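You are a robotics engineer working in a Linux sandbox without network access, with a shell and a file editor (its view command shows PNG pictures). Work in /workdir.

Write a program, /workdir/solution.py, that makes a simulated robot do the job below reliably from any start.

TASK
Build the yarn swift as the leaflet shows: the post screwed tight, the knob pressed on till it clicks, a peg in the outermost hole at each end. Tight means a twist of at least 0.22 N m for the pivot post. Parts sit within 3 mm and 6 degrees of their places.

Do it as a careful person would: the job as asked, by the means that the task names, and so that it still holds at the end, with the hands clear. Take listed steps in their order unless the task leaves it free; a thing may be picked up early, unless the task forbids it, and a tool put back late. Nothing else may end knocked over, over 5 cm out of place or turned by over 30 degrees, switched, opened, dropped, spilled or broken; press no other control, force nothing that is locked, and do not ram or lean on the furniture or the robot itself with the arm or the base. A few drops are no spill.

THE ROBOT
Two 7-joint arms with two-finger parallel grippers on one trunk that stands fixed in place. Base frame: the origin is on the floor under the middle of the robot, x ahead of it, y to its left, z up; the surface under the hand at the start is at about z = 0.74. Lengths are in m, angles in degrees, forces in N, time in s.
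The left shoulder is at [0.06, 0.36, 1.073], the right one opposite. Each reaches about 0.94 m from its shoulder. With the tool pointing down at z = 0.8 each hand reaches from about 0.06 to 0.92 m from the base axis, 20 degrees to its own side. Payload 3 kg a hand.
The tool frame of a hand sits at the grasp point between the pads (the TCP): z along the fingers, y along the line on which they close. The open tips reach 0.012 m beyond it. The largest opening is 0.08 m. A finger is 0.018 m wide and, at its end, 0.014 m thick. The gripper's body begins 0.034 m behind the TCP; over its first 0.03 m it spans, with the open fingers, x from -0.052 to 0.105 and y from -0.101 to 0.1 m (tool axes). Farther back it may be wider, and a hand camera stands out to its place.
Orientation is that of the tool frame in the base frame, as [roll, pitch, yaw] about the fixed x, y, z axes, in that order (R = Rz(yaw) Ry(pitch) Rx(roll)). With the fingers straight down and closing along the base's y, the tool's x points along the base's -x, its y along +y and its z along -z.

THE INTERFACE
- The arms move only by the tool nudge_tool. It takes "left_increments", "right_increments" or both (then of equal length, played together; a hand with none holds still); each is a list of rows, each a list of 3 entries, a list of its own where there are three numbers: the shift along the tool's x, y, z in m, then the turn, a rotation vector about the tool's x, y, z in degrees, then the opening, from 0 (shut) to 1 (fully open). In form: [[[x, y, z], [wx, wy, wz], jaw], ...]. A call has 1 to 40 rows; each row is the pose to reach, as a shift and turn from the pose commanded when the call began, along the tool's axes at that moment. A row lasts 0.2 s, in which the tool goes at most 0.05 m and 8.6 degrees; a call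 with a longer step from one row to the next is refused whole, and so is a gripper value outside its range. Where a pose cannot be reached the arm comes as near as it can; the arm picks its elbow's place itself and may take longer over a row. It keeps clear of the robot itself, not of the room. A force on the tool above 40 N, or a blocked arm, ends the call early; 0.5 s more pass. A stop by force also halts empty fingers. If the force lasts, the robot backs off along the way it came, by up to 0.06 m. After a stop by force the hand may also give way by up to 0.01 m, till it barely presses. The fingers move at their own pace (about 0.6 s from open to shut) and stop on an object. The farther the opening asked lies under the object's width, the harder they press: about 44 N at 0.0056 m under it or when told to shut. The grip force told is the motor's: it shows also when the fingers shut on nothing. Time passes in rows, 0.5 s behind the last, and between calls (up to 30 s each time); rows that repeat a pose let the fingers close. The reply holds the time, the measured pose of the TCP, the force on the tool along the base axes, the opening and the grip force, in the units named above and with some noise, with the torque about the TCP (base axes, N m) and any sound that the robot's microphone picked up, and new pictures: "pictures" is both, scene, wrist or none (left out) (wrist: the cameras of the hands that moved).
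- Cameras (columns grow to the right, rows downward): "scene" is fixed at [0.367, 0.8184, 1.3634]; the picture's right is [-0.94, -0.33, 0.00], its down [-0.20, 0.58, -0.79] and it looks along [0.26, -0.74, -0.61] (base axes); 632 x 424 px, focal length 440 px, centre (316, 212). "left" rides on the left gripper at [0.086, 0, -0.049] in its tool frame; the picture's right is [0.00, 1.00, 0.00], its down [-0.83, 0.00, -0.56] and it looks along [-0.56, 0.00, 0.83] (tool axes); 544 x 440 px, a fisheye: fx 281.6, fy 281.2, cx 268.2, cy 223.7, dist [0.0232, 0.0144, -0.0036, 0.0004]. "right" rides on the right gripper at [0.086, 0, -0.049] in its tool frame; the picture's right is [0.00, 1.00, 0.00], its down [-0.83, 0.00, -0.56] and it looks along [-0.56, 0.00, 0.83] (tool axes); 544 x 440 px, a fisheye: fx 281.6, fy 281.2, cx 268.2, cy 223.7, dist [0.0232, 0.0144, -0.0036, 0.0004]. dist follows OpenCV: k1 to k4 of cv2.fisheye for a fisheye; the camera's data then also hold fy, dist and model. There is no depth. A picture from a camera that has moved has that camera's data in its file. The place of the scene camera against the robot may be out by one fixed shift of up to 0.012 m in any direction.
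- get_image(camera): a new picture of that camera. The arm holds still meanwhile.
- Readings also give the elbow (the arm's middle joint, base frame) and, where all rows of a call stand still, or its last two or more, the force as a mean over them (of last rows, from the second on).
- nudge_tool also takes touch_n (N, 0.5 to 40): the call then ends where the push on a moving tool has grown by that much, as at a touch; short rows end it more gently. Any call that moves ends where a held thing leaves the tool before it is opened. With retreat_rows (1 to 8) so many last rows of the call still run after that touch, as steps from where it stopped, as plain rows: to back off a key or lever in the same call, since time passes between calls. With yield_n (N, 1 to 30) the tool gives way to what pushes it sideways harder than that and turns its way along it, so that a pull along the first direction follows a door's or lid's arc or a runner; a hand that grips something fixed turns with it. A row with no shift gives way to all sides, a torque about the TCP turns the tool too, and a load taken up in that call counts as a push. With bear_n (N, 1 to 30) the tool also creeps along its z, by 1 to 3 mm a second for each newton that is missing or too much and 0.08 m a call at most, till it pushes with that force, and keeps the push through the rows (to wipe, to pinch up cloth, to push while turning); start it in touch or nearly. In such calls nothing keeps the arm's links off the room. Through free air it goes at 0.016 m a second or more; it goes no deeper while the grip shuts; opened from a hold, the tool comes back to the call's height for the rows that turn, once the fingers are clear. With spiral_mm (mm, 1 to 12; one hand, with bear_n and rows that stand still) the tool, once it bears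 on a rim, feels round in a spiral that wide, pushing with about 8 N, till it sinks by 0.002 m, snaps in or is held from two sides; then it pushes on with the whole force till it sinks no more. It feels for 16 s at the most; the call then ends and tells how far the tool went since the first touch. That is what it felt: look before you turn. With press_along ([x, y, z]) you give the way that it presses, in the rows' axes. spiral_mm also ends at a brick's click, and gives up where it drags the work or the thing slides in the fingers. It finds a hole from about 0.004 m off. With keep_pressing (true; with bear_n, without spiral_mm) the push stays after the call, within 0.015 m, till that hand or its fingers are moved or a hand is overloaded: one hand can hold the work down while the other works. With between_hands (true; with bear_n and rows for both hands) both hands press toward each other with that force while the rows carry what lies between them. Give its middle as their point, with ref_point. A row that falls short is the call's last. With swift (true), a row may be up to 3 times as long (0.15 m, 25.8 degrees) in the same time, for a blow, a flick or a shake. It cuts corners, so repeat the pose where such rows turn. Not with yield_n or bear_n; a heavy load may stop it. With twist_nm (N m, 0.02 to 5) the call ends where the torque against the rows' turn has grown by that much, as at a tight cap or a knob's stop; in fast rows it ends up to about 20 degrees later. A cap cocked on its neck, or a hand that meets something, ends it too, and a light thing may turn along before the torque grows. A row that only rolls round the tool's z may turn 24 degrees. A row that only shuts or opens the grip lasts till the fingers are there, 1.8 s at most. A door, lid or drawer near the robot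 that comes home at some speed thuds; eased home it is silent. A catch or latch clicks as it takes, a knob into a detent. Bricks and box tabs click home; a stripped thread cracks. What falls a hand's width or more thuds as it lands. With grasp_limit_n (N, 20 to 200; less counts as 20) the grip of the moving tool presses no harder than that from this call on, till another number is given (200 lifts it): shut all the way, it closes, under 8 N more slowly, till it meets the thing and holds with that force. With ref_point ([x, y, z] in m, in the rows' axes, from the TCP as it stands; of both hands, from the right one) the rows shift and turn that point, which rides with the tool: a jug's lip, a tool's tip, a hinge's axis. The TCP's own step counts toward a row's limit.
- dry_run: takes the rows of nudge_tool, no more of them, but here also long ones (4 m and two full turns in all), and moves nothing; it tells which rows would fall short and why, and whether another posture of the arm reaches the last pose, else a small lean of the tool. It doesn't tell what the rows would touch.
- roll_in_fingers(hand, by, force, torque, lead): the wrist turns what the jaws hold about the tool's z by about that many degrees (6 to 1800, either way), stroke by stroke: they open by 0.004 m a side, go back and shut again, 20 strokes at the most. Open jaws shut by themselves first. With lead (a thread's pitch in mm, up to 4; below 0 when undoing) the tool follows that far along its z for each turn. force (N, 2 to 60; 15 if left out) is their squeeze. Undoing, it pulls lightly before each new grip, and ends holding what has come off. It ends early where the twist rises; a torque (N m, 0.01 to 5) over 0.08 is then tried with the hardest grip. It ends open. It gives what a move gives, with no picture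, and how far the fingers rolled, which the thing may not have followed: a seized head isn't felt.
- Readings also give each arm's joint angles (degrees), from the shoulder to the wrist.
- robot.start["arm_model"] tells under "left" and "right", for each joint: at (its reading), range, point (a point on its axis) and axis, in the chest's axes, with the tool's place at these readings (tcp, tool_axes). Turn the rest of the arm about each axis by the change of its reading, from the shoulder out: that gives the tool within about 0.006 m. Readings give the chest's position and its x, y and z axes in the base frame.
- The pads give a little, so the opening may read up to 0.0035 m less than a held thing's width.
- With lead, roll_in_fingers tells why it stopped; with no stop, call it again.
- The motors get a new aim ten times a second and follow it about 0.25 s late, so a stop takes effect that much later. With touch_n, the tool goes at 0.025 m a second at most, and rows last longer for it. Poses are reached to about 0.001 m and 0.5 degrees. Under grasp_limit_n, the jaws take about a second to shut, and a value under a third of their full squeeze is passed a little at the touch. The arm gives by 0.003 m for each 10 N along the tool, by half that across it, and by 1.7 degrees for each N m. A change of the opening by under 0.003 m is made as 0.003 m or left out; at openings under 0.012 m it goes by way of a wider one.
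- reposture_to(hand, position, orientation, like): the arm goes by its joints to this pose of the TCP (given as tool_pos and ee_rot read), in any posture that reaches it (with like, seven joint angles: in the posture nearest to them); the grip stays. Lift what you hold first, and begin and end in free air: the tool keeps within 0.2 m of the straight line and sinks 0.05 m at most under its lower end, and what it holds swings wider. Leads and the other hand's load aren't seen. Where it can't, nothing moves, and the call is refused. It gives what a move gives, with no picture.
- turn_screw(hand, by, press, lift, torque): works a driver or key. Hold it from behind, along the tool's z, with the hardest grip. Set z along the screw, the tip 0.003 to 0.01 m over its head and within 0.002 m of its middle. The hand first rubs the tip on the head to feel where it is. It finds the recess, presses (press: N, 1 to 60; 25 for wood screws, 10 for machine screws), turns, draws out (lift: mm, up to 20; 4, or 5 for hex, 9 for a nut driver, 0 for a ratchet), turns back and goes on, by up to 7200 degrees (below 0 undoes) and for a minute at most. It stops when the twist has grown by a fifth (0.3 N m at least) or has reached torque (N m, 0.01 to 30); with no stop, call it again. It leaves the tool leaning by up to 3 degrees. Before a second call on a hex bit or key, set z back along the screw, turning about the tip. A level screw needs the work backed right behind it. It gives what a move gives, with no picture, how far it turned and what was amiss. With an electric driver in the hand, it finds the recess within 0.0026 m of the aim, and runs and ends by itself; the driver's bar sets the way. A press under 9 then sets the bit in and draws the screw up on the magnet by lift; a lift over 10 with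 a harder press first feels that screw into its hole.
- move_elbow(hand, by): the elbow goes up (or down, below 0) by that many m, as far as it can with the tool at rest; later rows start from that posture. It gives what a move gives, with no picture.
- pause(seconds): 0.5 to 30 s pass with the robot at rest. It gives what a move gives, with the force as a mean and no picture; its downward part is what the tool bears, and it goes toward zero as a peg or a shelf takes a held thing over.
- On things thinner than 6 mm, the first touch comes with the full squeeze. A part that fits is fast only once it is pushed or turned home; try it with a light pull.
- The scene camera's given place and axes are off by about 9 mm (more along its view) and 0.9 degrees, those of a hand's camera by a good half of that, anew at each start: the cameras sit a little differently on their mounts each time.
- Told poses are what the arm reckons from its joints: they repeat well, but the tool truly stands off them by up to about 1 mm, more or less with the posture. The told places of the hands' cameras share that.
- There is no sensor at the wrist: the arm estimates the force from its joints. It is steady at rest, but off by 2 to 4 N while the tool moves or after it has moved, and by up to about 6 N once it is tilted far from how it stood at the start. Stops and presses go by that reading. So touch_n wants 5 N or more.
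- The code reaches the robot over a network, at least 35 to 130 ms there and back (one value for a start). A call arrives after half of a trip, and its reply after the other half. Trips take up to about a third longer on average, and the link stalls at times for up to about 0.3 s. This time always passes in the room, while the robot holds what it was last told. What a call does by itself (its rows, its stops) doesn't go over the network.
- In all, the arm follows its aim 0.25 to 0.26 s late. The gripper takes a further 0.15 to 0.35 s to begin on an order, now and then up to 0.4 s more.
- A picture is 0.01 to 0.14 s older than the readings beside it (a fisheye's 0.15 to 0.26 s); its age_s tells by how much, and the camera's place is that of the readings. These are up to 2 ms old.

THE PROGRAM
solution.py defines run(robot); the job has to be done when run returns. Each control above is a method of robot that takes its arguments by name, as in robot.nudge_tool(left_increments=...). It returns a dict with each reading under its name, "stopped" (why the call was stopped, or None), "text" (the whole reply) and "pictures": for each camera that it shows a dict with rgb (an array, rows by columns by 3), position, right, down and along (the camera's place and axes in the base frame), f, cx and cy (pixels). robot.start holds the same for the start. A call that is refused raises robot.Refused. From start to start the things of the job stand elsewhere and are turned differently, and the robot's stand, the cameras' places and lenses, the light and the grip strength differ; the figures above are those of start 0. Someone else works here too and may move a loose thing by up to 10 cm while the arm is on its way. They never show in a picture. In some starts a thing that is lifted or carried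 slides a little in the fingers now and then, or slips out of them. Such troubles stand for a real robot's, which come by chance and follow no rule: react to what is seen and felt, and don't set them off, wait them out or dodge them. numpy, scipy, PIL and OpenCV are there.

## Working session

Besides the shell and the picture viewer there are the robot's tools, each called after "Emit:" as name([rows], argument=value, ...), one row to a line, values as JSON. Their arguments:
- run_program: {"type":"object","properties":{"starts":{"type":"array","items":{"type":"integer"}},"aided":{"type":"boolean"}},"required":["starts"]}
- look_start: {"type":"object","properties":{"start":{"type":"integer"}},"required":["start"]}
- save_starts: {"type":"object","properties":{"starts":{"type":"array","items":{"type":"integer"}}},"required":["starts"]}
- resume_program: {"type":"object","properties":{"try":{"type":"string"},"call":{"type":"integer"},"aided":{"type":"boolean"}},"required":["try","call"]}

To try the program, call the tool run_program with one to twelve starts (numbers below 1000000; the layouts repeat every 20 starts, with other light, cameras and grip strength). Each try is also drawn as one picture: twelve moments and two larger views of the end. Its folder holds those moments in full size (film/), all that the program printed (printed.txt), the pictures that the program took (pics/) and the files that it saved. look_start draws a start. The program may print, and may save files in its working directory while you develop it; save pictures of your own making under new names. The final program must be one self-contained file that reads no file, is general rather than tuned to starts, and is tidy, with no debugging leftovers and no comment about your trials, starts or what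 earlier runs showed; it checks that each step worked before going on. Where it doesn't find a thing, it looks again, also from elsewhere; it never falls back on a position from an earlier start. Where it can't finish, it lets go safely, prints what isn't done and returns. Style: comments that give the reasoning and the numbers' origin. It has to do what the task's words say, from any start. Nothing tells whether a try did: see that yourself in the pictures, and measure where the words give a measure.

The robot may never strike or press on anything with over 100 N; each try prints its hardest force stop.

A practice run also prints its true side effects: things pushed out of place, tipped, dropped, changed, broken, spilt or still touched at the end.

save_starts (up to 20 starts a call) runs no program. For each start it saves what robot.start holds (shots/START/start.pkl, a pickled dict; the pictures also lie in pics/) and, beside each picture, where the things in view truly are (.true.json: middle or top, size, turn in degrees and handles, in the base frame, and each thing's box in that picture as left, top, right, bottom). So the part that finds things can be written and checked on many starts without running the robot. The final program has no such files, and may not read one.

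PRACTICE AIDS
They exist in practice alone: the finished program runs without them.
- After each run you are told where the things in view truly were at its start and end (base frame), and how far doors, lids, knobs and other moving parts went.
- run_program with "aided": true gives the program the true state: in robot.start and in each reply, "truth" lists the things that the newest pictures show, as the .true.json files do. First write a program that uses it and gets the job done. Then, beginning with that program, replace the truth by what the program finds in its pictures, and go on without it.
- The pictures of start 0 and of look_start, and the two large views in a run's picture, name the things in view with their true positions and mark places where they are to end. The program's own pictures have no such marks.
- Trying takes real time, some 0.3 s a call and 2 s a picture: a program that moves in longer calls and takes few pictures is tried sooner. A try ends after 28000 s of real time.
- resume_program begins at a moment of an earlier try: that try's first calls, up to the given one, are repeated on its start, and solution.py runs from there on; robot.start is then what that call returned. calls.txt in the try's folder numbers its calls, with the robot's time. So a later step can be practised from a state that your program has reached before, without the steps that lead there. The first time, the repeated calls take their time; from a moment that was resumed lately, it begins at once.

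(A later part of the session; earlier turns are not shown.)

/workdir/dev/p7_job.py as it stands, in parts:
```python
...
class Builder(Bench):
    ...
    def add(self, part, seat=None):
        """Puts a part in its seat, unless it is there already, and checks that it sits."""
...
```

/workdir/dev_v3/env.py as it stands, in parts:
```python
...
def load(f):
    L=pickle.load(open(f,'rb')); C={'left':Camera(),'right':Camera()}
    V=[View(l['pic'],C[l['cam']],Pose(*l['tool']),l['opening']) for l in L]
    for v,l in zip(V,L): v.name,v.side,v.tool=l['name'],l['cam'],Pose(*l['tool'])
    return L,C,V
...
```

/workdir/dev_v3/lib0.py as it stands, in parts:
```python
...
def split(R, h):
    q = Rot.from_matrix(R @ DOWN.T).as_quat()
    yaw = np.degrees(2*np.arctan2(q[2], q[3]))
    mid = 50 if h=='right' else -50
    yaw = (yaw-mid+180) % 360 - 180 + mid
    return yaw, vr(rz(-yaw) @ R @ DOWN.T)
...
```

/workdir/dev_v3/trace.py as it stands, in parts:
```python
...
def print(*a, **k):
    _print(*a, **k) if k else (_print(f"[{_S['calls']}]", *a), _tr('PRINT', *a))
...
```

```bash
cd /workdir && for s in 100 101 102 103 105 106 109 110 111 112; do echo == $s; grep "INJECT\|choose_grip\|PRINT" runs/032_start$s/trace.txt | grep -v "no hand\|cost inf\|knob\|post" | cut -c1-150; done
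```

```text
== 100
[49 t142 c66] choose_grip studded bar cost 0.5 left [36.  0. -5.] y180.0 up[0. 0.] use 0
[70 t178 c67] choose_grip cross foot cost 2.0 left [-36.   0.  -5.] y180.0 up[0. 0.] use 0
[79 t199 c68] INJECT cross foot [641.1 280.  881.8] y-25.1 up[23.4 51.4]
[83 t208 c68] PRINT crossing the foot bars: dropped on purpose
[106 t264 c84] choose_grip cross foot cost 2.2 left [-36.   0. -17.] y180.0 up[ 0. -0.] use 1
[253 t578 c91] choose_grip collar cost 0.2 right [ 0.  0. 15.] y-165.0 up[0. 0.] use 0
[262 t601 c91] PRINT putting on the collar: the right hand did not get to its place (stopped in row 6 (right hand): the held thing left the tool; the 
[283 t639 c100] choose_grip collar cost 0.3 right [ 0.  0. 15.] y135.0 up[0. 0.] use 0
== 101
[49 t140 c70] choose_grip cross foot cost 3.3 left [52.  0. -5.] y180.0 up[0. 0.] use 0
[58 t161 c70] INJECT cross foot [574.7 168.4 885.2] y-18.9 up[-18.6 -54.2]
[62 t169 c70] PRINT crossing the foot bars: dropped on purpose
[85 t222 c83] choose_grip cross foot cost 1.5 left [-36.  13. -10.] y180.0 up[  0.  -57.3] use 1
[235 t546 c89] choose_grip collar cost 0.0 right [ 0.  0. 15.] y-105.0 up[0. 0.] use 0
[269 t608 c92] choose_grip lower arm cost 13.6 left [33.   0.   8.5] y180.0 up[0. 0.] use 2
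[289 t643 c93] choose_grip lower arm cost 2.3 left [33.  0.  0.] y180.0 up[0. 0.] use 0
[298 t663 c93] INJECT lower arm [752.5 459.1 884.9] y-13.0 up[-12.9 -55.8]
[302 t671 c93] PRINT putting on the lower arm: dropped on purpose
[327 t725 c105] choose_grip lower arm cost 1.5 left [-33.  10.  -9.] y180.0 up[  0.  -57.3] use 1
[367 t809 c106] choose_grip upper arm cost 1.1 left [33.  0. -5.] y180.0 up[0. 0.] use 0
[420 t906 c111] PRINT The swift is built.
== 102
[50 t143 c71] choose_grip studded bar cost 0.6 left [36.  0. -5.] y180.0 up[0. 0.] use 0
[71 t178 c72] choose_grip cross foot cost 1.3 left [-36.   0.  -5.] y-0.0 up[0. 0.] use 0
[80 t200 c72] INJECT cross foot [462.4 194.3 885.6] y87.1 up[55.7 -1.9]
[84 t208 c72] PRINT crossing the foot bars: dropped on purpose
[107 t261 c85] choose_grip cross foot cost 1.6 left [-36.  13. -10.] y180.0 up[  0.  -57.3] use 1
[264 t601 c93] choose_grip collar cost 0.6 right [ 0.  0. 15.] y165.0 up[0. 0.] use 0
[274 t626 c93] INJECT collar [ 410.9 -229.5  873.8] y67.6 up[ 11.3 -35.1]
[278 t633 c93] PRINT putting on the collar: dropped on purpose
== 103
[50 t145 c68] choose_grip cross foot cost 0.9 left [36.  0. -5.] y180.0 up[0. 0.] use 0
[59 t167 c68] INJECT cross foot [681.2   6.6 886.9] y-81.1 up[-56.6  -8.9]
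[63 t175 c68] PRINT crossing the foot bars: dropped on purpose
[85 t226 c80] choose_grip cross foot cost 0.6 right [-36.   0.  -5.] y-0.0 up[0. 0.] use 0
[223 t519 c86] choose_grip collar cost 2.4 right [ 0.  0. 15.] y-105.0 up[0. 0.] use 0
[235 t548 c87] INJECT collar [ 390.1 -419.3  873.9] y168.6 up[-26.4  25.4]
[239 t556 c87] PRINT putting on the collar: the right hand did not get to its place (out of reach)
[241 t558 c87] PRINT putting on the collar: the right hand did not get to its place (out of reach)
[243 t560 c87] PRINT putting on the collar: the right hand did not get to its place (out of reach)
[245 t562 c87] PRINT putting on the collar: the right hand did not get to its place (out of reach)
[247 t563 c87] PRINT putting on the collar: the right hand did not get to its place (out of reach)
[249 t565 c87] PRINT putting on the collar: the right hand did not get to its place (out of reach)
[251 t567 c87] PRINT clearing the hands: the right hand did not get to its place (out of reach)
== 105
[51 t141 c65] choose_grip cross foot cost 0.8 left [36.  0. -5.] y180.0 up[0. 0.] use 0
[60 t160 c65] INJECT cross foot [526.  158.7 884.5] y-20.3 up[-19.9 -53.7]
[64 t167 c65] PRINT crossing the foot bars: dropped on purpose
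[87 t217 c77] choose_grip cross foot cost 0.9 left [36.  0. -5.] y180.0 up[0. 0.] use 0
[227 t500 c83] choose_grip collar cost 0.5 right [ 0.  0. 15.] y-105.0 up[0. 0.] use 0
[260 t557 c85] choose_grip lower arm cost 2.2 left [33.  0. -5.] y180.0 up[0. 0.] use 0
[285 t597 c86] choose_grip upper arm cost 1.0 left [33.  0. -5.] y180.0 up[0. 0.] use 0
[294 t616 c86] INJECT upper arm [689.8 314.9 883.8] y-17.5 up[16.6 52.8]
[296 t620 c86] PRINT putting on the upper arm: the left hand did not get to its place (out of reach)
[319 t670 c97] choose_grip upper arm cost 2.8 left [-33.   0.  -3.] y180.0 up[0. 0.] use 0
[374 t767 c102] PRINT The swift is built.
== 106
[49 t138 c64] choose_grip cross foot cost 0.6 right [36.  0. -5.] y180.0 up[0. 0.] use 0
[61 t169 c64] INJECT cross foot [356.3  23.1 883.4] y68.0 up[-51.2  20.7]
[65 t177 c64] PRINT crossing the foot bars: dropped on purpose
[89 t230 c74] choose_grip cross foot cost 0.4 left [36.  0. -5.] y180.0 up[0. 0.] use 0
[241 t534 c81] choose_grip collar cost 2.5 right [ 0.  0. 15.] y-105.0 up[0. 0.] use 0
[274 t593 c84] choose_grip lower arm cost 2.1 left [33.  0. -3.] y180.0 up[0. 0.] use 0
[300 t633 c85] choose_grip upper arm cost 0.7 left [33.  0. -5.] y180.0 up[0. 0.] use 0
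[309 t652 c85] INJECT upper arm [498.6 321.7 883.6] y6.5 up[-6.3 55.1]
[313 t660 c85] PRINT putting on the upper arm: dropped on purpose
[336 t706 c95] choose_grip upper arm cost 1.6 left [-33. -10.  -9.] y180.0 up[ 0.  57.3] use 1
[383 t794 c97] PRINT putting on the upper arm: the upper arm cannot be put on as it is held
[418 t873 c113] choose_grip upper arm cost 2.3 right [33.  0.  0.] y180.0 up[0. 0.] use 0
[473 t978 c120] PRINT The swift is built.
== 109
[50 t142 c63] choose_grip cross foot cost 0.6 left [36.  0. -5.] y180.0 up[0. 0.] use 0
[59 t161 c63] INJECT cross foot [458.7 299.5 883.7] y21.0 up[ 19.9 -51.6]
[63 t169 c63] PRINT crossing the foot bars: dropped on purpose
[86 t221 c77] choose_grip cross foot cost 3.2 left [ 36.   0. -17.] y0.0 up[0. 0.] use 1
[300 t682 c97] choose_grip collar cost 0.3 right [ 0.  0. 15.] y150.0 up[0. 0.] use 0
[310 t707 c97] INJECT collar [ 412.3 -176.5  873.3] y58.8 up[ 25.1 -27.3]
[314 t714 c97] PRINT putting on the collar: dropped on purpose
== 110
[49 t141 c68] choose_grip studded bar cost 0.3 left [36.  0. -5.] y180.0 up[0. 0.] use 0
[69 t175 c69] choose_grip cross foot cost 0.9 left [36.  0. -5.] y180.0 up[0. 0.] use 0
[211 t478 c74] choose_grip collar cost 0.1 right [ 0.  0. 15.] y-120.0 up[0. 0.] use 0
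[242 t527 c79] choose_grip lower arm cost 3.8 left [-33.   0.  -5.] y180.0 up[0. 0.] use 0
[251 t548 c79] INJECT lower arm [857.9 328.2 884.3] y-9.7 up[ -9.7 -56.5]
[255 t556 c79] PRINT putting on the lower arm: dropped on purpose
[278 t608 c94] choose_grip lower arm cost 4.0 left [-33.   0.   0.] y180.0 up[0. 0.] use 0
[303 t650 c96] choose_grip upper arm cost 2.2 left [-33.   0.  -5.] y180.0 up[0. 0.] use 0
[354 t744 c100] PRINT The swift is built.
== 111
[50 t141 c69] choose_grip cross foot cost 2.3 left [-36.   0.  -5.] y-0.0 up[0. 0.] use 0
[190 t442 c78] choose_grip collar cost 0.0 right [ 0.  0. 15.] y180.0 up[0. 0.] use 0
[202 t471 c78] INJECT collar [ 501.7 -179.7  873.1] y85.5 up[-25.8  26.3]
[206 t478 c78] PRINT putting on the collar: dropped on purpose
[225 t514 c86] choose_grip collar cost 0.1 right [ 0.  0. 15.] y-150.0 up[0. 0.] use 0
[254 t569 c88] choose_grip lower arm cost 2.1 left [33.  0. -3.] y180.0 up[0. 0.] use 0
[279 t613 c89] choose_grip upper arm cost 1.1 left [33.  0. -5.] y180.0 up[0. 0.] use 0
[288 t633 c89] INJECT upper arm [694.9 360.1 883.6] y-14.3 up[13.7 53.6]
[290 t636 c89] PRINT putting on the upper arm: the left hand did not get to its place (out of reach)
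[308 t669 c122] PRINT putting on the lower arm: the lower arm was not found
[339 t777 c144] choose_grip lower arm cost 0.3 left [33.  0. -5.] y180.0 up[0. 0.] use 0
[364 t817 c145] PRINT putting on the lower arm: the lower arm does not sit
[393 t878 c155] choose_grip lower arm cost 0.3 left [33.  0. -5.] y180.0 up[0. 0.] use 0
[419 t918 c156] PRINT putting on the lower arm: the lower arm does not sit
[446 t986 c176] choose_grip lower arm cost 0.3 left [33.  0. -5.] y180.0 up[0. 0.] use 0
[473 t1026 c177] choose_grip upper arm cost 1.6 left [-33.   0. -13.] y180.0 up[ 0. -0.] use 1
[539 t1145 c183] PRINT The swift is built.
== 112
[49 t141 c64] choose_grip cross foot cost 1.0 left [36.  0. -5.] y180.0 up[0. 0.] use 0
[58 t162 c64] INJECT cross foot [661.9 145.4 883.7] y-84.8 up[-55.2  -5.1]
[61 t166 c64] PRINT crossing the foot bars: the left hand did not get to its place (it fell short)
[64 t175 c64] PRINT crossing the foot bars: the left hand did not get to its place (out of reach)
[86 t232 c86] choose_grip cross foot cost 2.3 left [-36.   0. -17.] y180.0 up[ 0. -0.] use 1
[125 t303 c88] PRINT crossing the foot bars: the foot is not where it was
[163 t384 c97] choose_grip cross foot cost 1.1 left [-36.   0.  -5.] y-0.0 up[0. 0.] use 0
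[306 t687 c103] choose_grip collar cost 0.5 right [ 0.  0. 15.] y180.0 up[0. 0.] use 0
[318 t716 c103] INJECT collar [ 446.  -237.   873.6] y80.6 up[ 24.5 -27.5]
[322 t723 c103] PRINT putting on the collar: dropped on purpose
```

```bash
cd /workdir && awk '/^\[27[0-9] /{f=1} f' runs/032_start111/trace.txt | grep -v " hop \|     PEG\|LEAFLET\|TRAY\|     KNOB\|     POST\|     CROSS" | cut -c1-180 | head -62; grep -B6 "cannot be put on" runs/032_start106/trace.txt | cut -c1-200; grep -B5 "foot is not where" runs/032_start112/trace.txt | cut -c1-200
```

```text
[272 t600 c89] sink short 0.8 lag 0.8 err [-0.2 -0. ] [662.1  84.2 843.3] y-122.9 up[-4.3 -6.4] j [23.5 37.1 -0.3 99.5 11.  45.3 72.5] F [-0.5  1.4  2.6]
[275 t604 c89] fit#34 track_foot<track [50] True STUD_BAR [643.8  56.1 762.9] y57.4 up[ 0.1 -0.1] 0.00 0.89 0.00 0.27
[275 t604 c89] fit#35 sits<g [50] 0.93 LOWER_ARM [643.6  55.2 843.3] y57.2 up[0.4 0.2] 0.93
[275 t604 c89] sits lower arm True goal [643.8  56.1 843. ] y57.4 up[0. 0.]
[279 t613 c89] fit#36 settle<pick [51, 52] True UPPER_ARM [695.3 356.1 771.5] y-14.3 up[0.4 0.2] 1.00
[279 t613 c89] choose_grip upper arm cost 1.1 left [33.  0. -5.] y180.0 up[0. 0.] use 0
[281 t617 c89] fit#37 pick<_pick_drop [53] True UPPER_ARM [694.4 356.4 771.3] y-14.4 up[0.5 0.2] 0.97
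[283 t622 c89] reach_down err [ 0.1 -0.3  0.5]
[284 t624 c89] grasp upper arm at [726.4 347.8 766.8] y165.5 up[0.1 0.2] opening 29.7 grip [33.1 -0.  -4.5] y179.9 up[-0.   0.2] j [ -1.   45.9   2.2  97.8  -2.9  36.3 -11.6]
[288 t633 c89] INJECT upper arm [694.9 360.1 883.6] y-14.3 up[13.7 53.6]
[290 t636 c89] nudge_tool ['left hand out of reach, approached as far as the arm can: row 2 (row 2: joint 2 at its end (1 is at the shoulder); short by 0.008 m and 0.0 degrees)'] N
[290 t636 c89] PRINT putting on the upper arm: the left hand did not get to its place (out of reach)
[308 t669 c93] fit#38 track_foot<find_swift [59, 60, 61] True STUD_BAR [644.4  55.2 763. ] y57.3 up[ 0.1 -0.1] 0.79 0.94 0.99 0.91
[308 t669 c109] fit#39 track_arms<find_swift [59, 60, 61] False POST [644.4  55.2 763. ] y57.3 up[0. 0.] 0.00 0.00 0.00
[308 t669 c122] identify 
     STUD_BAR [644.4  55.2 763. ] y57.3 up[0. 0.]
     UPPER_ARM [656.3 241.5 807. ] y-42.0 up[ 0.3 19. ]
     LOWER_ARM None
     COLLAR [644.4  55.2 813. ] y57.3 up[0. 0.]
[308 t669 c122] PRINT putting on the lower arm: the lower arm was not found
[326 t729 c126] fit#40 track_foot<find_swift [67, 68, 69] True STUD_BAR [643.8  55.1 763. ] y57.3 up[ 0.  -0.1] 0.67 0.88 0.77 0.44
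[326 t729 c143] identify 
     STUD_BAR [643.8  55.1 763. ] y57.3 up[0. 0.]
     UPPER_ARM [655.8 241.8 806.4] y-42.0 up[ 0.7 19.1]
     LOWER_ARM [646.1  58.3 846.2] y49.8 up[ 6.7 13.5]
     COLLAR [642.6  55.6 814.5] y57.3 up[ 0. -0.]
[331 t760 c143] fit#41 track_foot<track [70, 71] True STUD_BAR [643.1  55.8 763.3] y57.2 up[ 0.1 -0.1] 0.99 0.92 0.97
[331 t760 c143] fit#42 sits<g [70, 71] 0.86 COLLAR [643.4  55.6 813.4] y57.2 up[ 0.5 -0.1] 0.86
[331 t760 c143] sits collar True goal [643.1  55.8 813. ] y57.2 up[0. 0.]
[335 t768 c143] fit#43 track_foot<track [72, 73] True STUD_BAR [643.5  55.7 763.4] y57.3 up[ 0.1 -0.1] 0.95 0.94 0.98 0.85
[335 t768 c143] fit#44 sits<g [72, 73] 0.44 LOWER_ARM [644.1  57.8 848.6] y55.0 up[2.8 5.9] 0.44
[335 t768 c143] sits lower arm False goal [643.5  55.7 843. ] y57.3 up[0. 0.]
[339 t777 c144] fit#45 settle<pick [74, 75] True LOWER_ARM [646.3  59.7 846.6] y49.6 up[ 6.1 14.4] 0.95
[339 t777 c144] choose_grip lower arm cost 0.3 left [33.  0. -5.] y180.0 up[0. 0.] use 0
[341 t781 c144] fit#46 pick<_pick_drop [76] True LOWER_ARM [645.1  58.3 846.5] y49.8 up[ 6.3 13.6] 0.98
[343 t786 c144] reach_down err [0.  0.2 0.3]
[344 t788 c144] grasp lower arm at [665.2  81.7 833.7] y-130.3 up[ -6.3 -13.4] opening 29.7 grip [33.  -0.1 -4.7] y179.9 up[-0.1  0.1] j [24.7 38.9 -3.  98.4 23.8 46.  55.4]
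[347 t792 c145] fit#47 check_grip<g [77] True LOWER_ARM [610.8  78.1 899.6] y57.0 up[-0.1 -0.4] 0.96
[347 t792 c145] check_grip opening 29.7 grip [32.1 -0.1 -4.8] y180.0 up[ 0.5 -0.1]
[347 t792 c145] fit#48 track_foot<track [77] True STUD_BAR [641.2  55.  762.8] y56.0 up[ 0.1 -0.1] 0.73 0.95 0.80 0.91
[357 t804 c145] sink short 0.7 lag 0.7 err [0.  0.1] [659.1  81.7 837.6] y-123.8 up[-0.  -0.6] j [ 35.7  37.5 -12.  101.4  11.7  42.   73.7] F [-0.3  1.8  0. ]
[360 t808 c145] fit#49 track_foot<track [78] True STUD_BAR [640.9  55.1 763. ] y56.1 up[ 0.1 -0. ] 0.00 0.90 0.00 0.20
[360 t808 c145] fit#50 sits<g [78] 0.32 LOWER_ARM [640.4  53.9 842.4] y52.5 up[-0.7 -1.7] 0.32
[360 t808 c145] sits lower arm False goal [640.9  55.1 843. ] y56.1 up[0. 0.]
[364 t817 c145] fit#51 track_foot<track [79, 80] True STUD_BAR [640.8  54.8 762.9] y55.9 up[ 0.1 -0.1] 0.95 0.91 0.97 0.89
[364 t817 c145] fit#52 sits<g [79, 80] 0.45 LOWER_ARM [642.3  55.7 845.7] y56.7 up[4.6 3.3] 0.45
[364 t817 c145] sits lower arm False goal [640.8  54.8 843. ] y55.9 up[0. 0.]
[364 t817 c145] PRINT putting on the lower arm: the lower arm does not sit
[384 t849 c149] fit#53 track_foot<find_swift [86, 87, 88] True STUD_BAR [641.6  54.4 762.5] y55.9 up[ 0. -0.] 0.85 0.94 1.00 0.91
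[384 t849 c154] identify 
     STUD_BAR [641.6  54.4 763. ] y55.9 up[0. 0.]
     UPPER_ARM [649.1 260.6 802.4] y-41.3 up[ 1.3 18.3]
     LOWER_ARM [643.9  58.3 845.6] y50.9 up[ 8.3 12. ]
     COLLAR [641.6  54.4 813. ] y55.9 up[0. 0.]
[389 t868 c154] fit#54 track_foot<track [89, 90] True STUD_BAR [640.8  54.8 763.4] y55.9 up[ 0.1 -0.1] 0.92 0.94 0.97 0.88
[389 t868 c154] fit#55 sits<g [89, 90] 0.45 LOWER_ARM [642.6  56.5 846.3] y56.7 up[3.7 3.7] 0.45
[389 t868 c154] sits lower arm False goal [640.8  54.8 843. ] y55.9 up[0. 0.]
[393 t878 c155] fit#56 settle<pick [91, 92] True LOWER_ARM [643.8  59.  846.6] y50.8 up[ 8.9 12.1] 0.92
[393 t878 c155] choose_grip lower arm cost 0.3 left [33.  0. -5.] y180.0 up[0. 0.] use 0
[395 t881 c155] fit#57 pick<_pick_drop [93] True LOWER_ARM [642.4  57.5 846.7] y50.9 up[ 9.  11.7] 1.00
[397 t886 c155] reach_down err [-0.   0.  -0.1]
[398 t888 c155] grasp lower arm at [661.7  81.3 833.4] y-129.1 up[ -9.  -11.7] opening 29.7 grip [33. -0. -5.] y180.0 up[-0.  0.] j [17.  39.8  5.7 96.6 14.2 48.8 62.6]
[374 t782 c96] fit#51 track_arms<track [72] True POST [519.1  19.8 762.6] y84.3 up[ 0.1 -0.2] 0.89 0.27 1.00
[379 t789 c96] sink short 20.3 lag 5.9 err [-0.8  0.9] [476.2  26.6 860.2] y173.9 up[-20.3   1.9] j [ -0.7  36.7  42.9 110.8 -11.4  56.8  52.9] F [-12.1  -3.5  25.9]
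[382 t794 c97] hop right [480.4  63.4 888.9] j [  3.2  37.9  43.1 103.8 -10.   62.3  54.7]
[383 t794 c97] fit#52 check_grip<g [73] True UPPER_ARM [515.3  60.3 900.3] y174.2 up[-15.6   1.4] 0.63
[383 t794 c97] check_grip opening 29.9 grip [-28.4   0.4 -23.6] y0.2 up[34.8 -0.3]
[383 t794 c97] fit#53 track_arms<track [73] True POST [518.4  19.6 762.8] y84.1 up[ 0.1 -0.2] 1.00 0.00 0.90
[383 t794 c97] PRINT putting on the upper arm: the upper arm cannot be put on as it is held
[122 t299 c87] sink short 9.5 lag 5.4 err [-0.7  0.3] [596.2  69.8 764.1] y-163.2 up[8.2 2.6] j [ 30.5  47.6   8.7  98.2 -19.9  27.7  36.2] F [-5.  -2.8  8.8]
[124 t303 c87] hop right [583.7 107.4 804.4] j [ 32.7  44.8  10.3  96.3 -20.5  32.4  39.6]
[125 t303 c88] fit#14 check_grip<g [38] True CROSS_FOOT [516.1  87.5 824.3] y16.6 up[9.4 2.9] 0.95
[125 t303 c88] check_grip opening 35.9 grip [ 66.3   0.4 -31.1] y-179.8 up[-18.8   0.1]
[125 t303 c88] fit#15 track_foot<track [38] False STUD_BAR [524.6  48.8 763. ] y-73.5 up[0. 0.] 0.00
[125 t303 c88] PRINT crossing the foot bars: the foot is not where it was
```

```bash
cd /workdir && cat > dev/t26.py <<'E'
# jumps of things between pictures while no hand was near/holding
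import pickle,glob,numpy as np
np.set_printoptions(precision=0,suppress=True)
for d in sorted(glob.glob('/workdir/runs/0[23]*/log.pkl')):
    if '/020' in d: continue
    try: L=pickle.load(open(d,'rb'))
    except: continue
    tr=open(d[:-7]+'trace.txt').read().split('\n'); gr=[(int(l[1:].split()[0]),l) for l in tr if '] grasp ' in l]
    first={}; seen=set()
    for v in L['views']:
        t=v['truth']
        if not t: continue
        t=t['things'] if isinstance(t,dict) else t
        for x in t:
            p=np.array(x.get('middle') or x.get('centre') or x.get('top'))*1000; n=x['name']
            if v['call']<25:
                if not any(np.linalg.norm(p-q)<3 for q,_ in first.get(n,[])): first.setdefault(n,[]).append((p,x['yaw']))
                continue
            if n not in first: continue
            key={'studded foot bar':'studded','cross foot':'cross','bearing collar':'collar','notched arm':'er arm','yarn peg':'peg','pivot post':'post','axle knob':'knob'}.get(n,'zzz')
            ng=sum(c<=v['call'] and key in l.split(' at ')[0] for c,l in gr)
            q,y=min(first[n],key=lambda a:np.linalg.norm(a[0]-p))
            if np.linalg.norm(p-q)>6 and (ng==0 or (np.linalg.norm(p-q)<110 and abs(p[2]-q[2])<15 and key in('er arm','peg'))) and n not in seen:
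                seen.add(n); print(d.split('/')[-2],v['call'],n,q,p-q,x['yaw']-y,'grasps',ng)
E
python dev/t26.py; python - <<'E'
import json,glob
print(open(glob.glob('/workdir/shots/0/pics/*scene.true.json')[0]).read()[:700])
E
cat dev/env.py dev/dbg.py | head -60
```

```text
021_start40 68 studded foot bar [704.  68. 758.] [-60. -15.   0.] 0.0 grasps 0
021_start40 78 cross foot [640. 278. 760.] [  17. -188.   41.] 6.0 grasps 0
021_start40 99 pivot post [ 556. -314.  792.] [ 87. 367.  57.] -6.0 grasps 0
021_start40 282 bearing collar [ 507. -187.  751.] [139. 237. 138.] 2.0 grasps 0
021_start40 312 notched arm [717. 402. 762.] [-110. -338.  129.] 80.0 grasps 0
021_start40 358 axle knob [ 499. -246.  760.] [148. 298. 137.] 6.0 grasps 0
021_start40 397 yarn peg [ 657. -199.  803.] [ 38. 408. 122.] -6.0 grasps 0
021_start41 59 cross foot [577. 173. 751.] [  53. -179.   49.] -16.0 grasps 0
021_start41 80 pivot post [ 471. -403.  792.] [135. 362.  56.] -7.0 grasps 0
021_start41 211 bearing collar [ 434. -272.  751.] [172. 233. 136.] -3.0 grasps 0
021_start41 251 notched arm [754. 429. 749.] [ 0. 30.  0.] 0.0 grasps 0
021_start41 312 axle knob [ 421. -330.  760.] [187. 288. 137.] -1.0 grasps 0
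021_start41 354 yarn peg [ 582. -298.  803.] [120. 393. 120.] 8.0 grasps 0
021_start42 67 studded foot bar [583.   6. 758.] [-14.  15.   0.] 0.0 grasps 0
021_start42 77 cross foot [458. 194. 759.] [ 125. -135.   40.] 72.0 grasps 0
021_start42 98 pivot post [ 510. -337.  792.] [ 59. 358.  56.] 9.0 grasps 0
021_start42 353 bearing collar [ 414. -240.  751.] [156. 262. 138.] 6.0 grasps 0
021_start42 395 notched arm [562. 337. 762.] [  45. -325.  128.] -100.0 grasps 0
021_start42 454 axle knob [ 431. -298.  760.] [137. 321. 137.] -4.0 grasps 0
021_start42 497 yarn peg [ 556. -191.  803.] [ 61. 371. 122.] 0.0 grasps 0
021_start44 67 studded foot bar [681.  48. 758.] [-30. -15.   0.] 0.0 grasps 0
021_start44 77 cross foot [624. 317. 764.] [  23. -244.   37.] -11.0 grasps 0
021_start44 98 pivot post [ 693. -305.  792.] [-42. 339.  57.] 7.0 grasps 0
021_start47 67 studded foot bar [606. 120. 758.] [-15.   0.   0.] -1.0 grasps 0
021_start47 77 cross foot [649. 328. 758.] [ -53. -169.   37.] -14.0 grasps 0
021_start47 99 pivot post [ 522. -278.  792.] [ 69. 398.  57.] -6.0 grasps 0
021_start47 444 bearing collar [ 477. -149.  751.] [120. 268. 134.] -9.0 grasps 0
021_start47 487 notched arm [567. 465. 762.] [ -14. -348.  129.] -90.0 grasps 0
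021_start47 533 axle knob [ 467. -208.  760.] [129. 327. 138.] -6.0 grasps 0
021_start47 575 yarn peg [ 627. -166.  803.] [132. 295. 122.] 1.0 grasps 0
021_start48 58 cross foot [502. 177. 751.] [ 92. -68.  50.] 63.0 grasps 0
021_start48 80 pivot post [ 474. -320.  792.] [112. 392.  57.] 2.0 grasps 0
021_start48 274 bearing collar [ 440. -188.  751.] [ 57. -31.   0.] 5.0 grasps 0
021_start48 332 notched arm [630. 404. 762.] [  -5. -337.  129.] 88.0 grasps 0
021_start48 378 axle knob [ 426. -246.  760.] [160. 322. 139.] -3.0 grasps 0
021_start48 407 yarn peg [ 588. -217.  803.] [ 33. 454. 122.] 2.0 grasps 0
021_start49 99 cross foot [458. 303. 764.] [ 118. -147.  -13.] 56.0 grasps 0
021_start50 69 studded foot bar [734.  80. 758.] [-60. -75.   0.] -60.0 grasps 0
021_start50 79 cross foot [680. 186. 758.] [  33. -172.   43.] 205.0 grasps 0
021_start50 102 pivot post [ 563. -327.  792.] [110. 333.  57.] -2.0 grasps 0
021_start51 58 cross foot [779.  78. 751.] [ -2. -75.   0.] 0.0 grasps 0
021_start57 66 studded foot bar [733.  -9. 758.] [-62.  -3.   0.] -15.0 grasps 0
021_start57 76 cross foot [636. 162. 759.] [  63. -142.   43.] 46.0 grasps 0
021_start57 96 pivot post [ 549. -334.  792.] [122. 321.  57.] 2.0 grasps 0
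021_start58 57 cross foot [661. 541. 756.] [ -39. -486.   45.] -340.0 grasps 0
021_start58 79 pivot post [ 490. -328.  792.] [141. 344.  57.] 0.0 grasps 0
021_start58 333 bearing collar [ 415. -213.  751.] [218. 229. 132.] -3.0 grasps 0
021_start58 362 notched arm [697. 404. 762.] [ -25. -380.  125.] -69.0 grasps 0
021_start58 407 axle knob [ 420. -273.  760.] [214. 291. 137.] 1.0 grasps 0
021_start58 447 yarn peg [ 564. -194.  803.] [229. 248. 123.] -1.0 grasps 0
021_start59 59 cross foot [418. 200. 759.] [ 171. -108.   41.] -82.0 grasps 0
021_start59 127 pivot post [ 643. -254.  792.] [-73. 379.  57.] 3.0 grasps 0
021_start59 275 bearing collar [ 516. -205.  751.] [ 53. 331. 137.] 7.0 grasps 0
021_start59 306 notched arm [472. 395. 762.] [ 134. -249.  119.] -80.0 grasps 0
021_start59 385 axle knob [ 555. -250.  760.] [ 16. 376. 137.] 7.0 grasps 0
021_start59 424 yarn peg [ 625. -102.  803.] [ 84. 317. 125.] 1.0 grasps 0
025_start43 52 cross foot [688.   7. 759.] [-21. -45.  -2.] 1.0 grasps 0
025_start44 42 axle knob [ 618. -259.  760.] [65.  3.  0.] -7.0 grasps 0
025_start49 312 notched arm [431. 525. 749.] [-15.  30.   0.] 0.0 grasps 1
025_start50 26 axle knob [ 532. -244.  760.] [63. -6.  0.] -1.0 grasps 0
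027_start61 83 axle knob [ 421. -330.  760.] [-13.   9.   0.] 24.0 grasps 0
027_start62 105 axle knob [ 431. -298.  760.] [-14.   3.   0.] 7.0 grasps 0
027_start63 85 axle knob [ 391. -472.  760.] [-8. 20.  0.] 3.0 grasps 0
027_start67 106 yarn peg [ 619. -211.  803.] [6. 4. 1.] 2.0 grasps 0
028_start69 224 bearing collar [ 419. -184.  751.] [ 51. -10.   0.] 4.0 grasps 0
028_start69 294 notched arm [432. 525. 749.] [-15.  30.   0.] 0.0 grasps 1
028_start72 86 axle knob [ 480. -297.  760.] [-29.  -5.   0.] -1.0 grasps 0
028_start77 104 yarn peg [ 638. -255.  803.] [7. 6. 1.] -12.0 grasps 0
031_start81 245 notched arm [754. 429. 749.] [ 0. 30.  0.] 0.0 grasps 1
031_start85 274 axle knob [ 413. -365.  760.] [13. 60.  0.] -5.0 grasps 0
032_start100 114 notched arm [717. 402. 762.] [ 8. 17.  0.] -1.0 grasps 0
032_start101 287 notched arm [754. 429. 749.] [-1. 31.  0.] 0.0 grasps 1
032_start106 316 notched arm [492. 383. 762.] [ 19. -27.   6.] -41.0 grasps 2
032_start109 66 studded foot bar [479. 105. 758.] [ -6. -12.   0.] 0.0 grasps 0
032_start110 258 notched arm [857. 333. 762.] [  8. -18.   0.] 11.0 grasps 1
032_start111 401 studded foot bar [645.  54. 758.] [-6. -1.  0.] -3.0 grasps 0
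032_start111 415 notched arm [695. 357. 762.] [ -5. -50.   0.] -22.0 grasps 4
032_start112 66 studded foot bar [552.  51. 758.] [-27.  -3.   0.] 0.0 grasps 0
{"time_s": 0.0, "things": [{"name": "studded foot bar", "centre": [0.704, 0.068, 0.758], "size": [0.242, 0.036, 0.037], "yaw": -109.0, "tilt": 0, "foot_top_z": [0.74, 0.777], "box": [252, 167, 333, 227]}, {"name": "cross foot", "centre": [0.64, 0.278, 0.76], "size": [0.242, 0.036, 0.023], "yaw": -25.0, "tilt": 6, "foot_top_z": [0.739, 0.78], "box": [239, 226, 336, 298]}, {"name": "bearing collar", "centre": [0.507, -0.187, 0.751], "size": [0.032, 0.032, 0.012], "yaw": -97.0, "tilt": 0, "foot_top_z": [0.745, 0.757], "box": [395, 152, 408, 162]}, {"name": "notched arm", "centre": [0.726, 0.469, 0.762], "size": [0.36, 0.03, 0.018], "yaw": -8.0, "tilt": 0, "foot_top_z": [0.753, 0.771], "box": [1
import glob,os,time
for f in sorted(glob.glob('/workdir/dev/p[0-9]_*.py'))+['/workdir/dev/dbg.py']:
    exec(compile(open(f).read(),f,'exec'))
def things_of(L):
    T=[]
    for l in L:
        tr=l['truth']; tr=tr['things'] if isinstance(tr,dict) else tr
        for t in tr:
            if not any(u['name']==t['name'] and np.allclose(u['centre'],t['centre'],atol=.003) for u in T): T.append(t)
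    return T
DATA=sorted(glob.glob('/workdir/data/s*.pkl'))
def load(f):
    L=pickle.load(open(f,'rb')); C={'left':Camera(),'right':Camera()}
    V=[View(l['pic'],C[l['cam']],Pose(*l['tool']),l['opening']) for l in L]
    for v,l in zip(V,L): v.name,v.side,v.tool=l['name'],l['cam'],Pose(*l['tool'])
    return L,C,V
def tray_part(t):
    c=[*t['centre'][:2],.74]
    return Part(ARM_TRAY,flat(c,t['yaw']+90)) if 'arm tray' in t['name'] else Part(PEG_TRAY,flat(c,t['yaw']+90))
def load_cal(f):
    M=pickle.load(open('/workdir/data/mounts.pk','rb'))
    L=pickle.load(open(f,'rb')); C={'left':Camera(),'right':Camera()}
    for s in C: C[s].mount=Pose(*M[f,s]); C[s].calibrated=True
    V=[View(l['pic'],C[l['cam']],Pose(*l['tool']),l['opening']) for l in L]
    for v,l in zip(V,L): v.name,v.side,v.tool=l['name'],l['cam'],Pose(*l['tool'])
    return L,C,V
import pickle,sys,numpy as np,cv2
sys.path.insert(0,'/workdir/dev')
from mont import mont
np.set_printoptions(precision=4,suppress=True,linewidth=160)
def overlay(view, parts, scale=2, box=None, found=True, gamma=0.8):
    im=(255*(np.clip(view.rgb,0,255)/255.)**gamma).astype(np.uint8)
    if box is None: x0,y0,x1,y1=0,0,im.shape[1],im.shape[0]
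    else: x0,y0,x1,y1=box
    im=cv2.copyMakeBorder(im,200,200,200,200,cv2.BORDER_CONSTANT)[y0+200:y1+200,x0+200:x1+200]
    im=cv2.resize(im,None,fx=scale,fy=scale,interpolation=cv2.INTER_CUBIC)
    for p in parts:
        e=visible_edges(p,view,parts)
        if not len(e[0]): continue
        uv=view.project(p.pose(e[0]))
        for q,k in zip(uv,e[3]):
            cv2.circle(im,tuple((((q-[x0,y0]+.5)*scale-.5)*16).astype(int).tolist()),20,[(0,255,0),(255,255,0),(255,0,255),(0,255,255)][k],-1,cv2.LINE_AA,4)
    return np.ascontiguousarray(np.rot90(im,2))
def around(view,P,s):
    u=view.project(np.array(P)).astype(int); return (u[0]-s,u[1]-s,u[0]+s,u[1]+s)
def pstr(pose):
    return f"{pose.p*1000} yaw {heading(pose.R[:,0]):.2f} up {np.degrees(pose.R[:2,2])}"
def truth_part(t):
    n=t['name']; c=np.array(t['centre'],float)
    if n=='studded foot bar': return Part(STUD_BAR, flat([c[0],c[1],t['foot_top_z'][0]+0.023],t['yaw']))
    if n=='cross foot': return Part(CROSS_FOOT, flat(c+[0,0,0.0115],t['yaw']))
    if n=='notched arm': return Part(LOWER_ARM if t['tilt']<90 else UPPER_ARM, flat(c+[0,0,0.009],t['yaw']))
    s={'bearing collar':COLLAR,'pivot post':POST,'axle knob':KNOB,'yarn peg':PEG}.get(n)
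    if s: return Part(s, flat([c[0],c[1],t['foot_top_z'][0]]))
```

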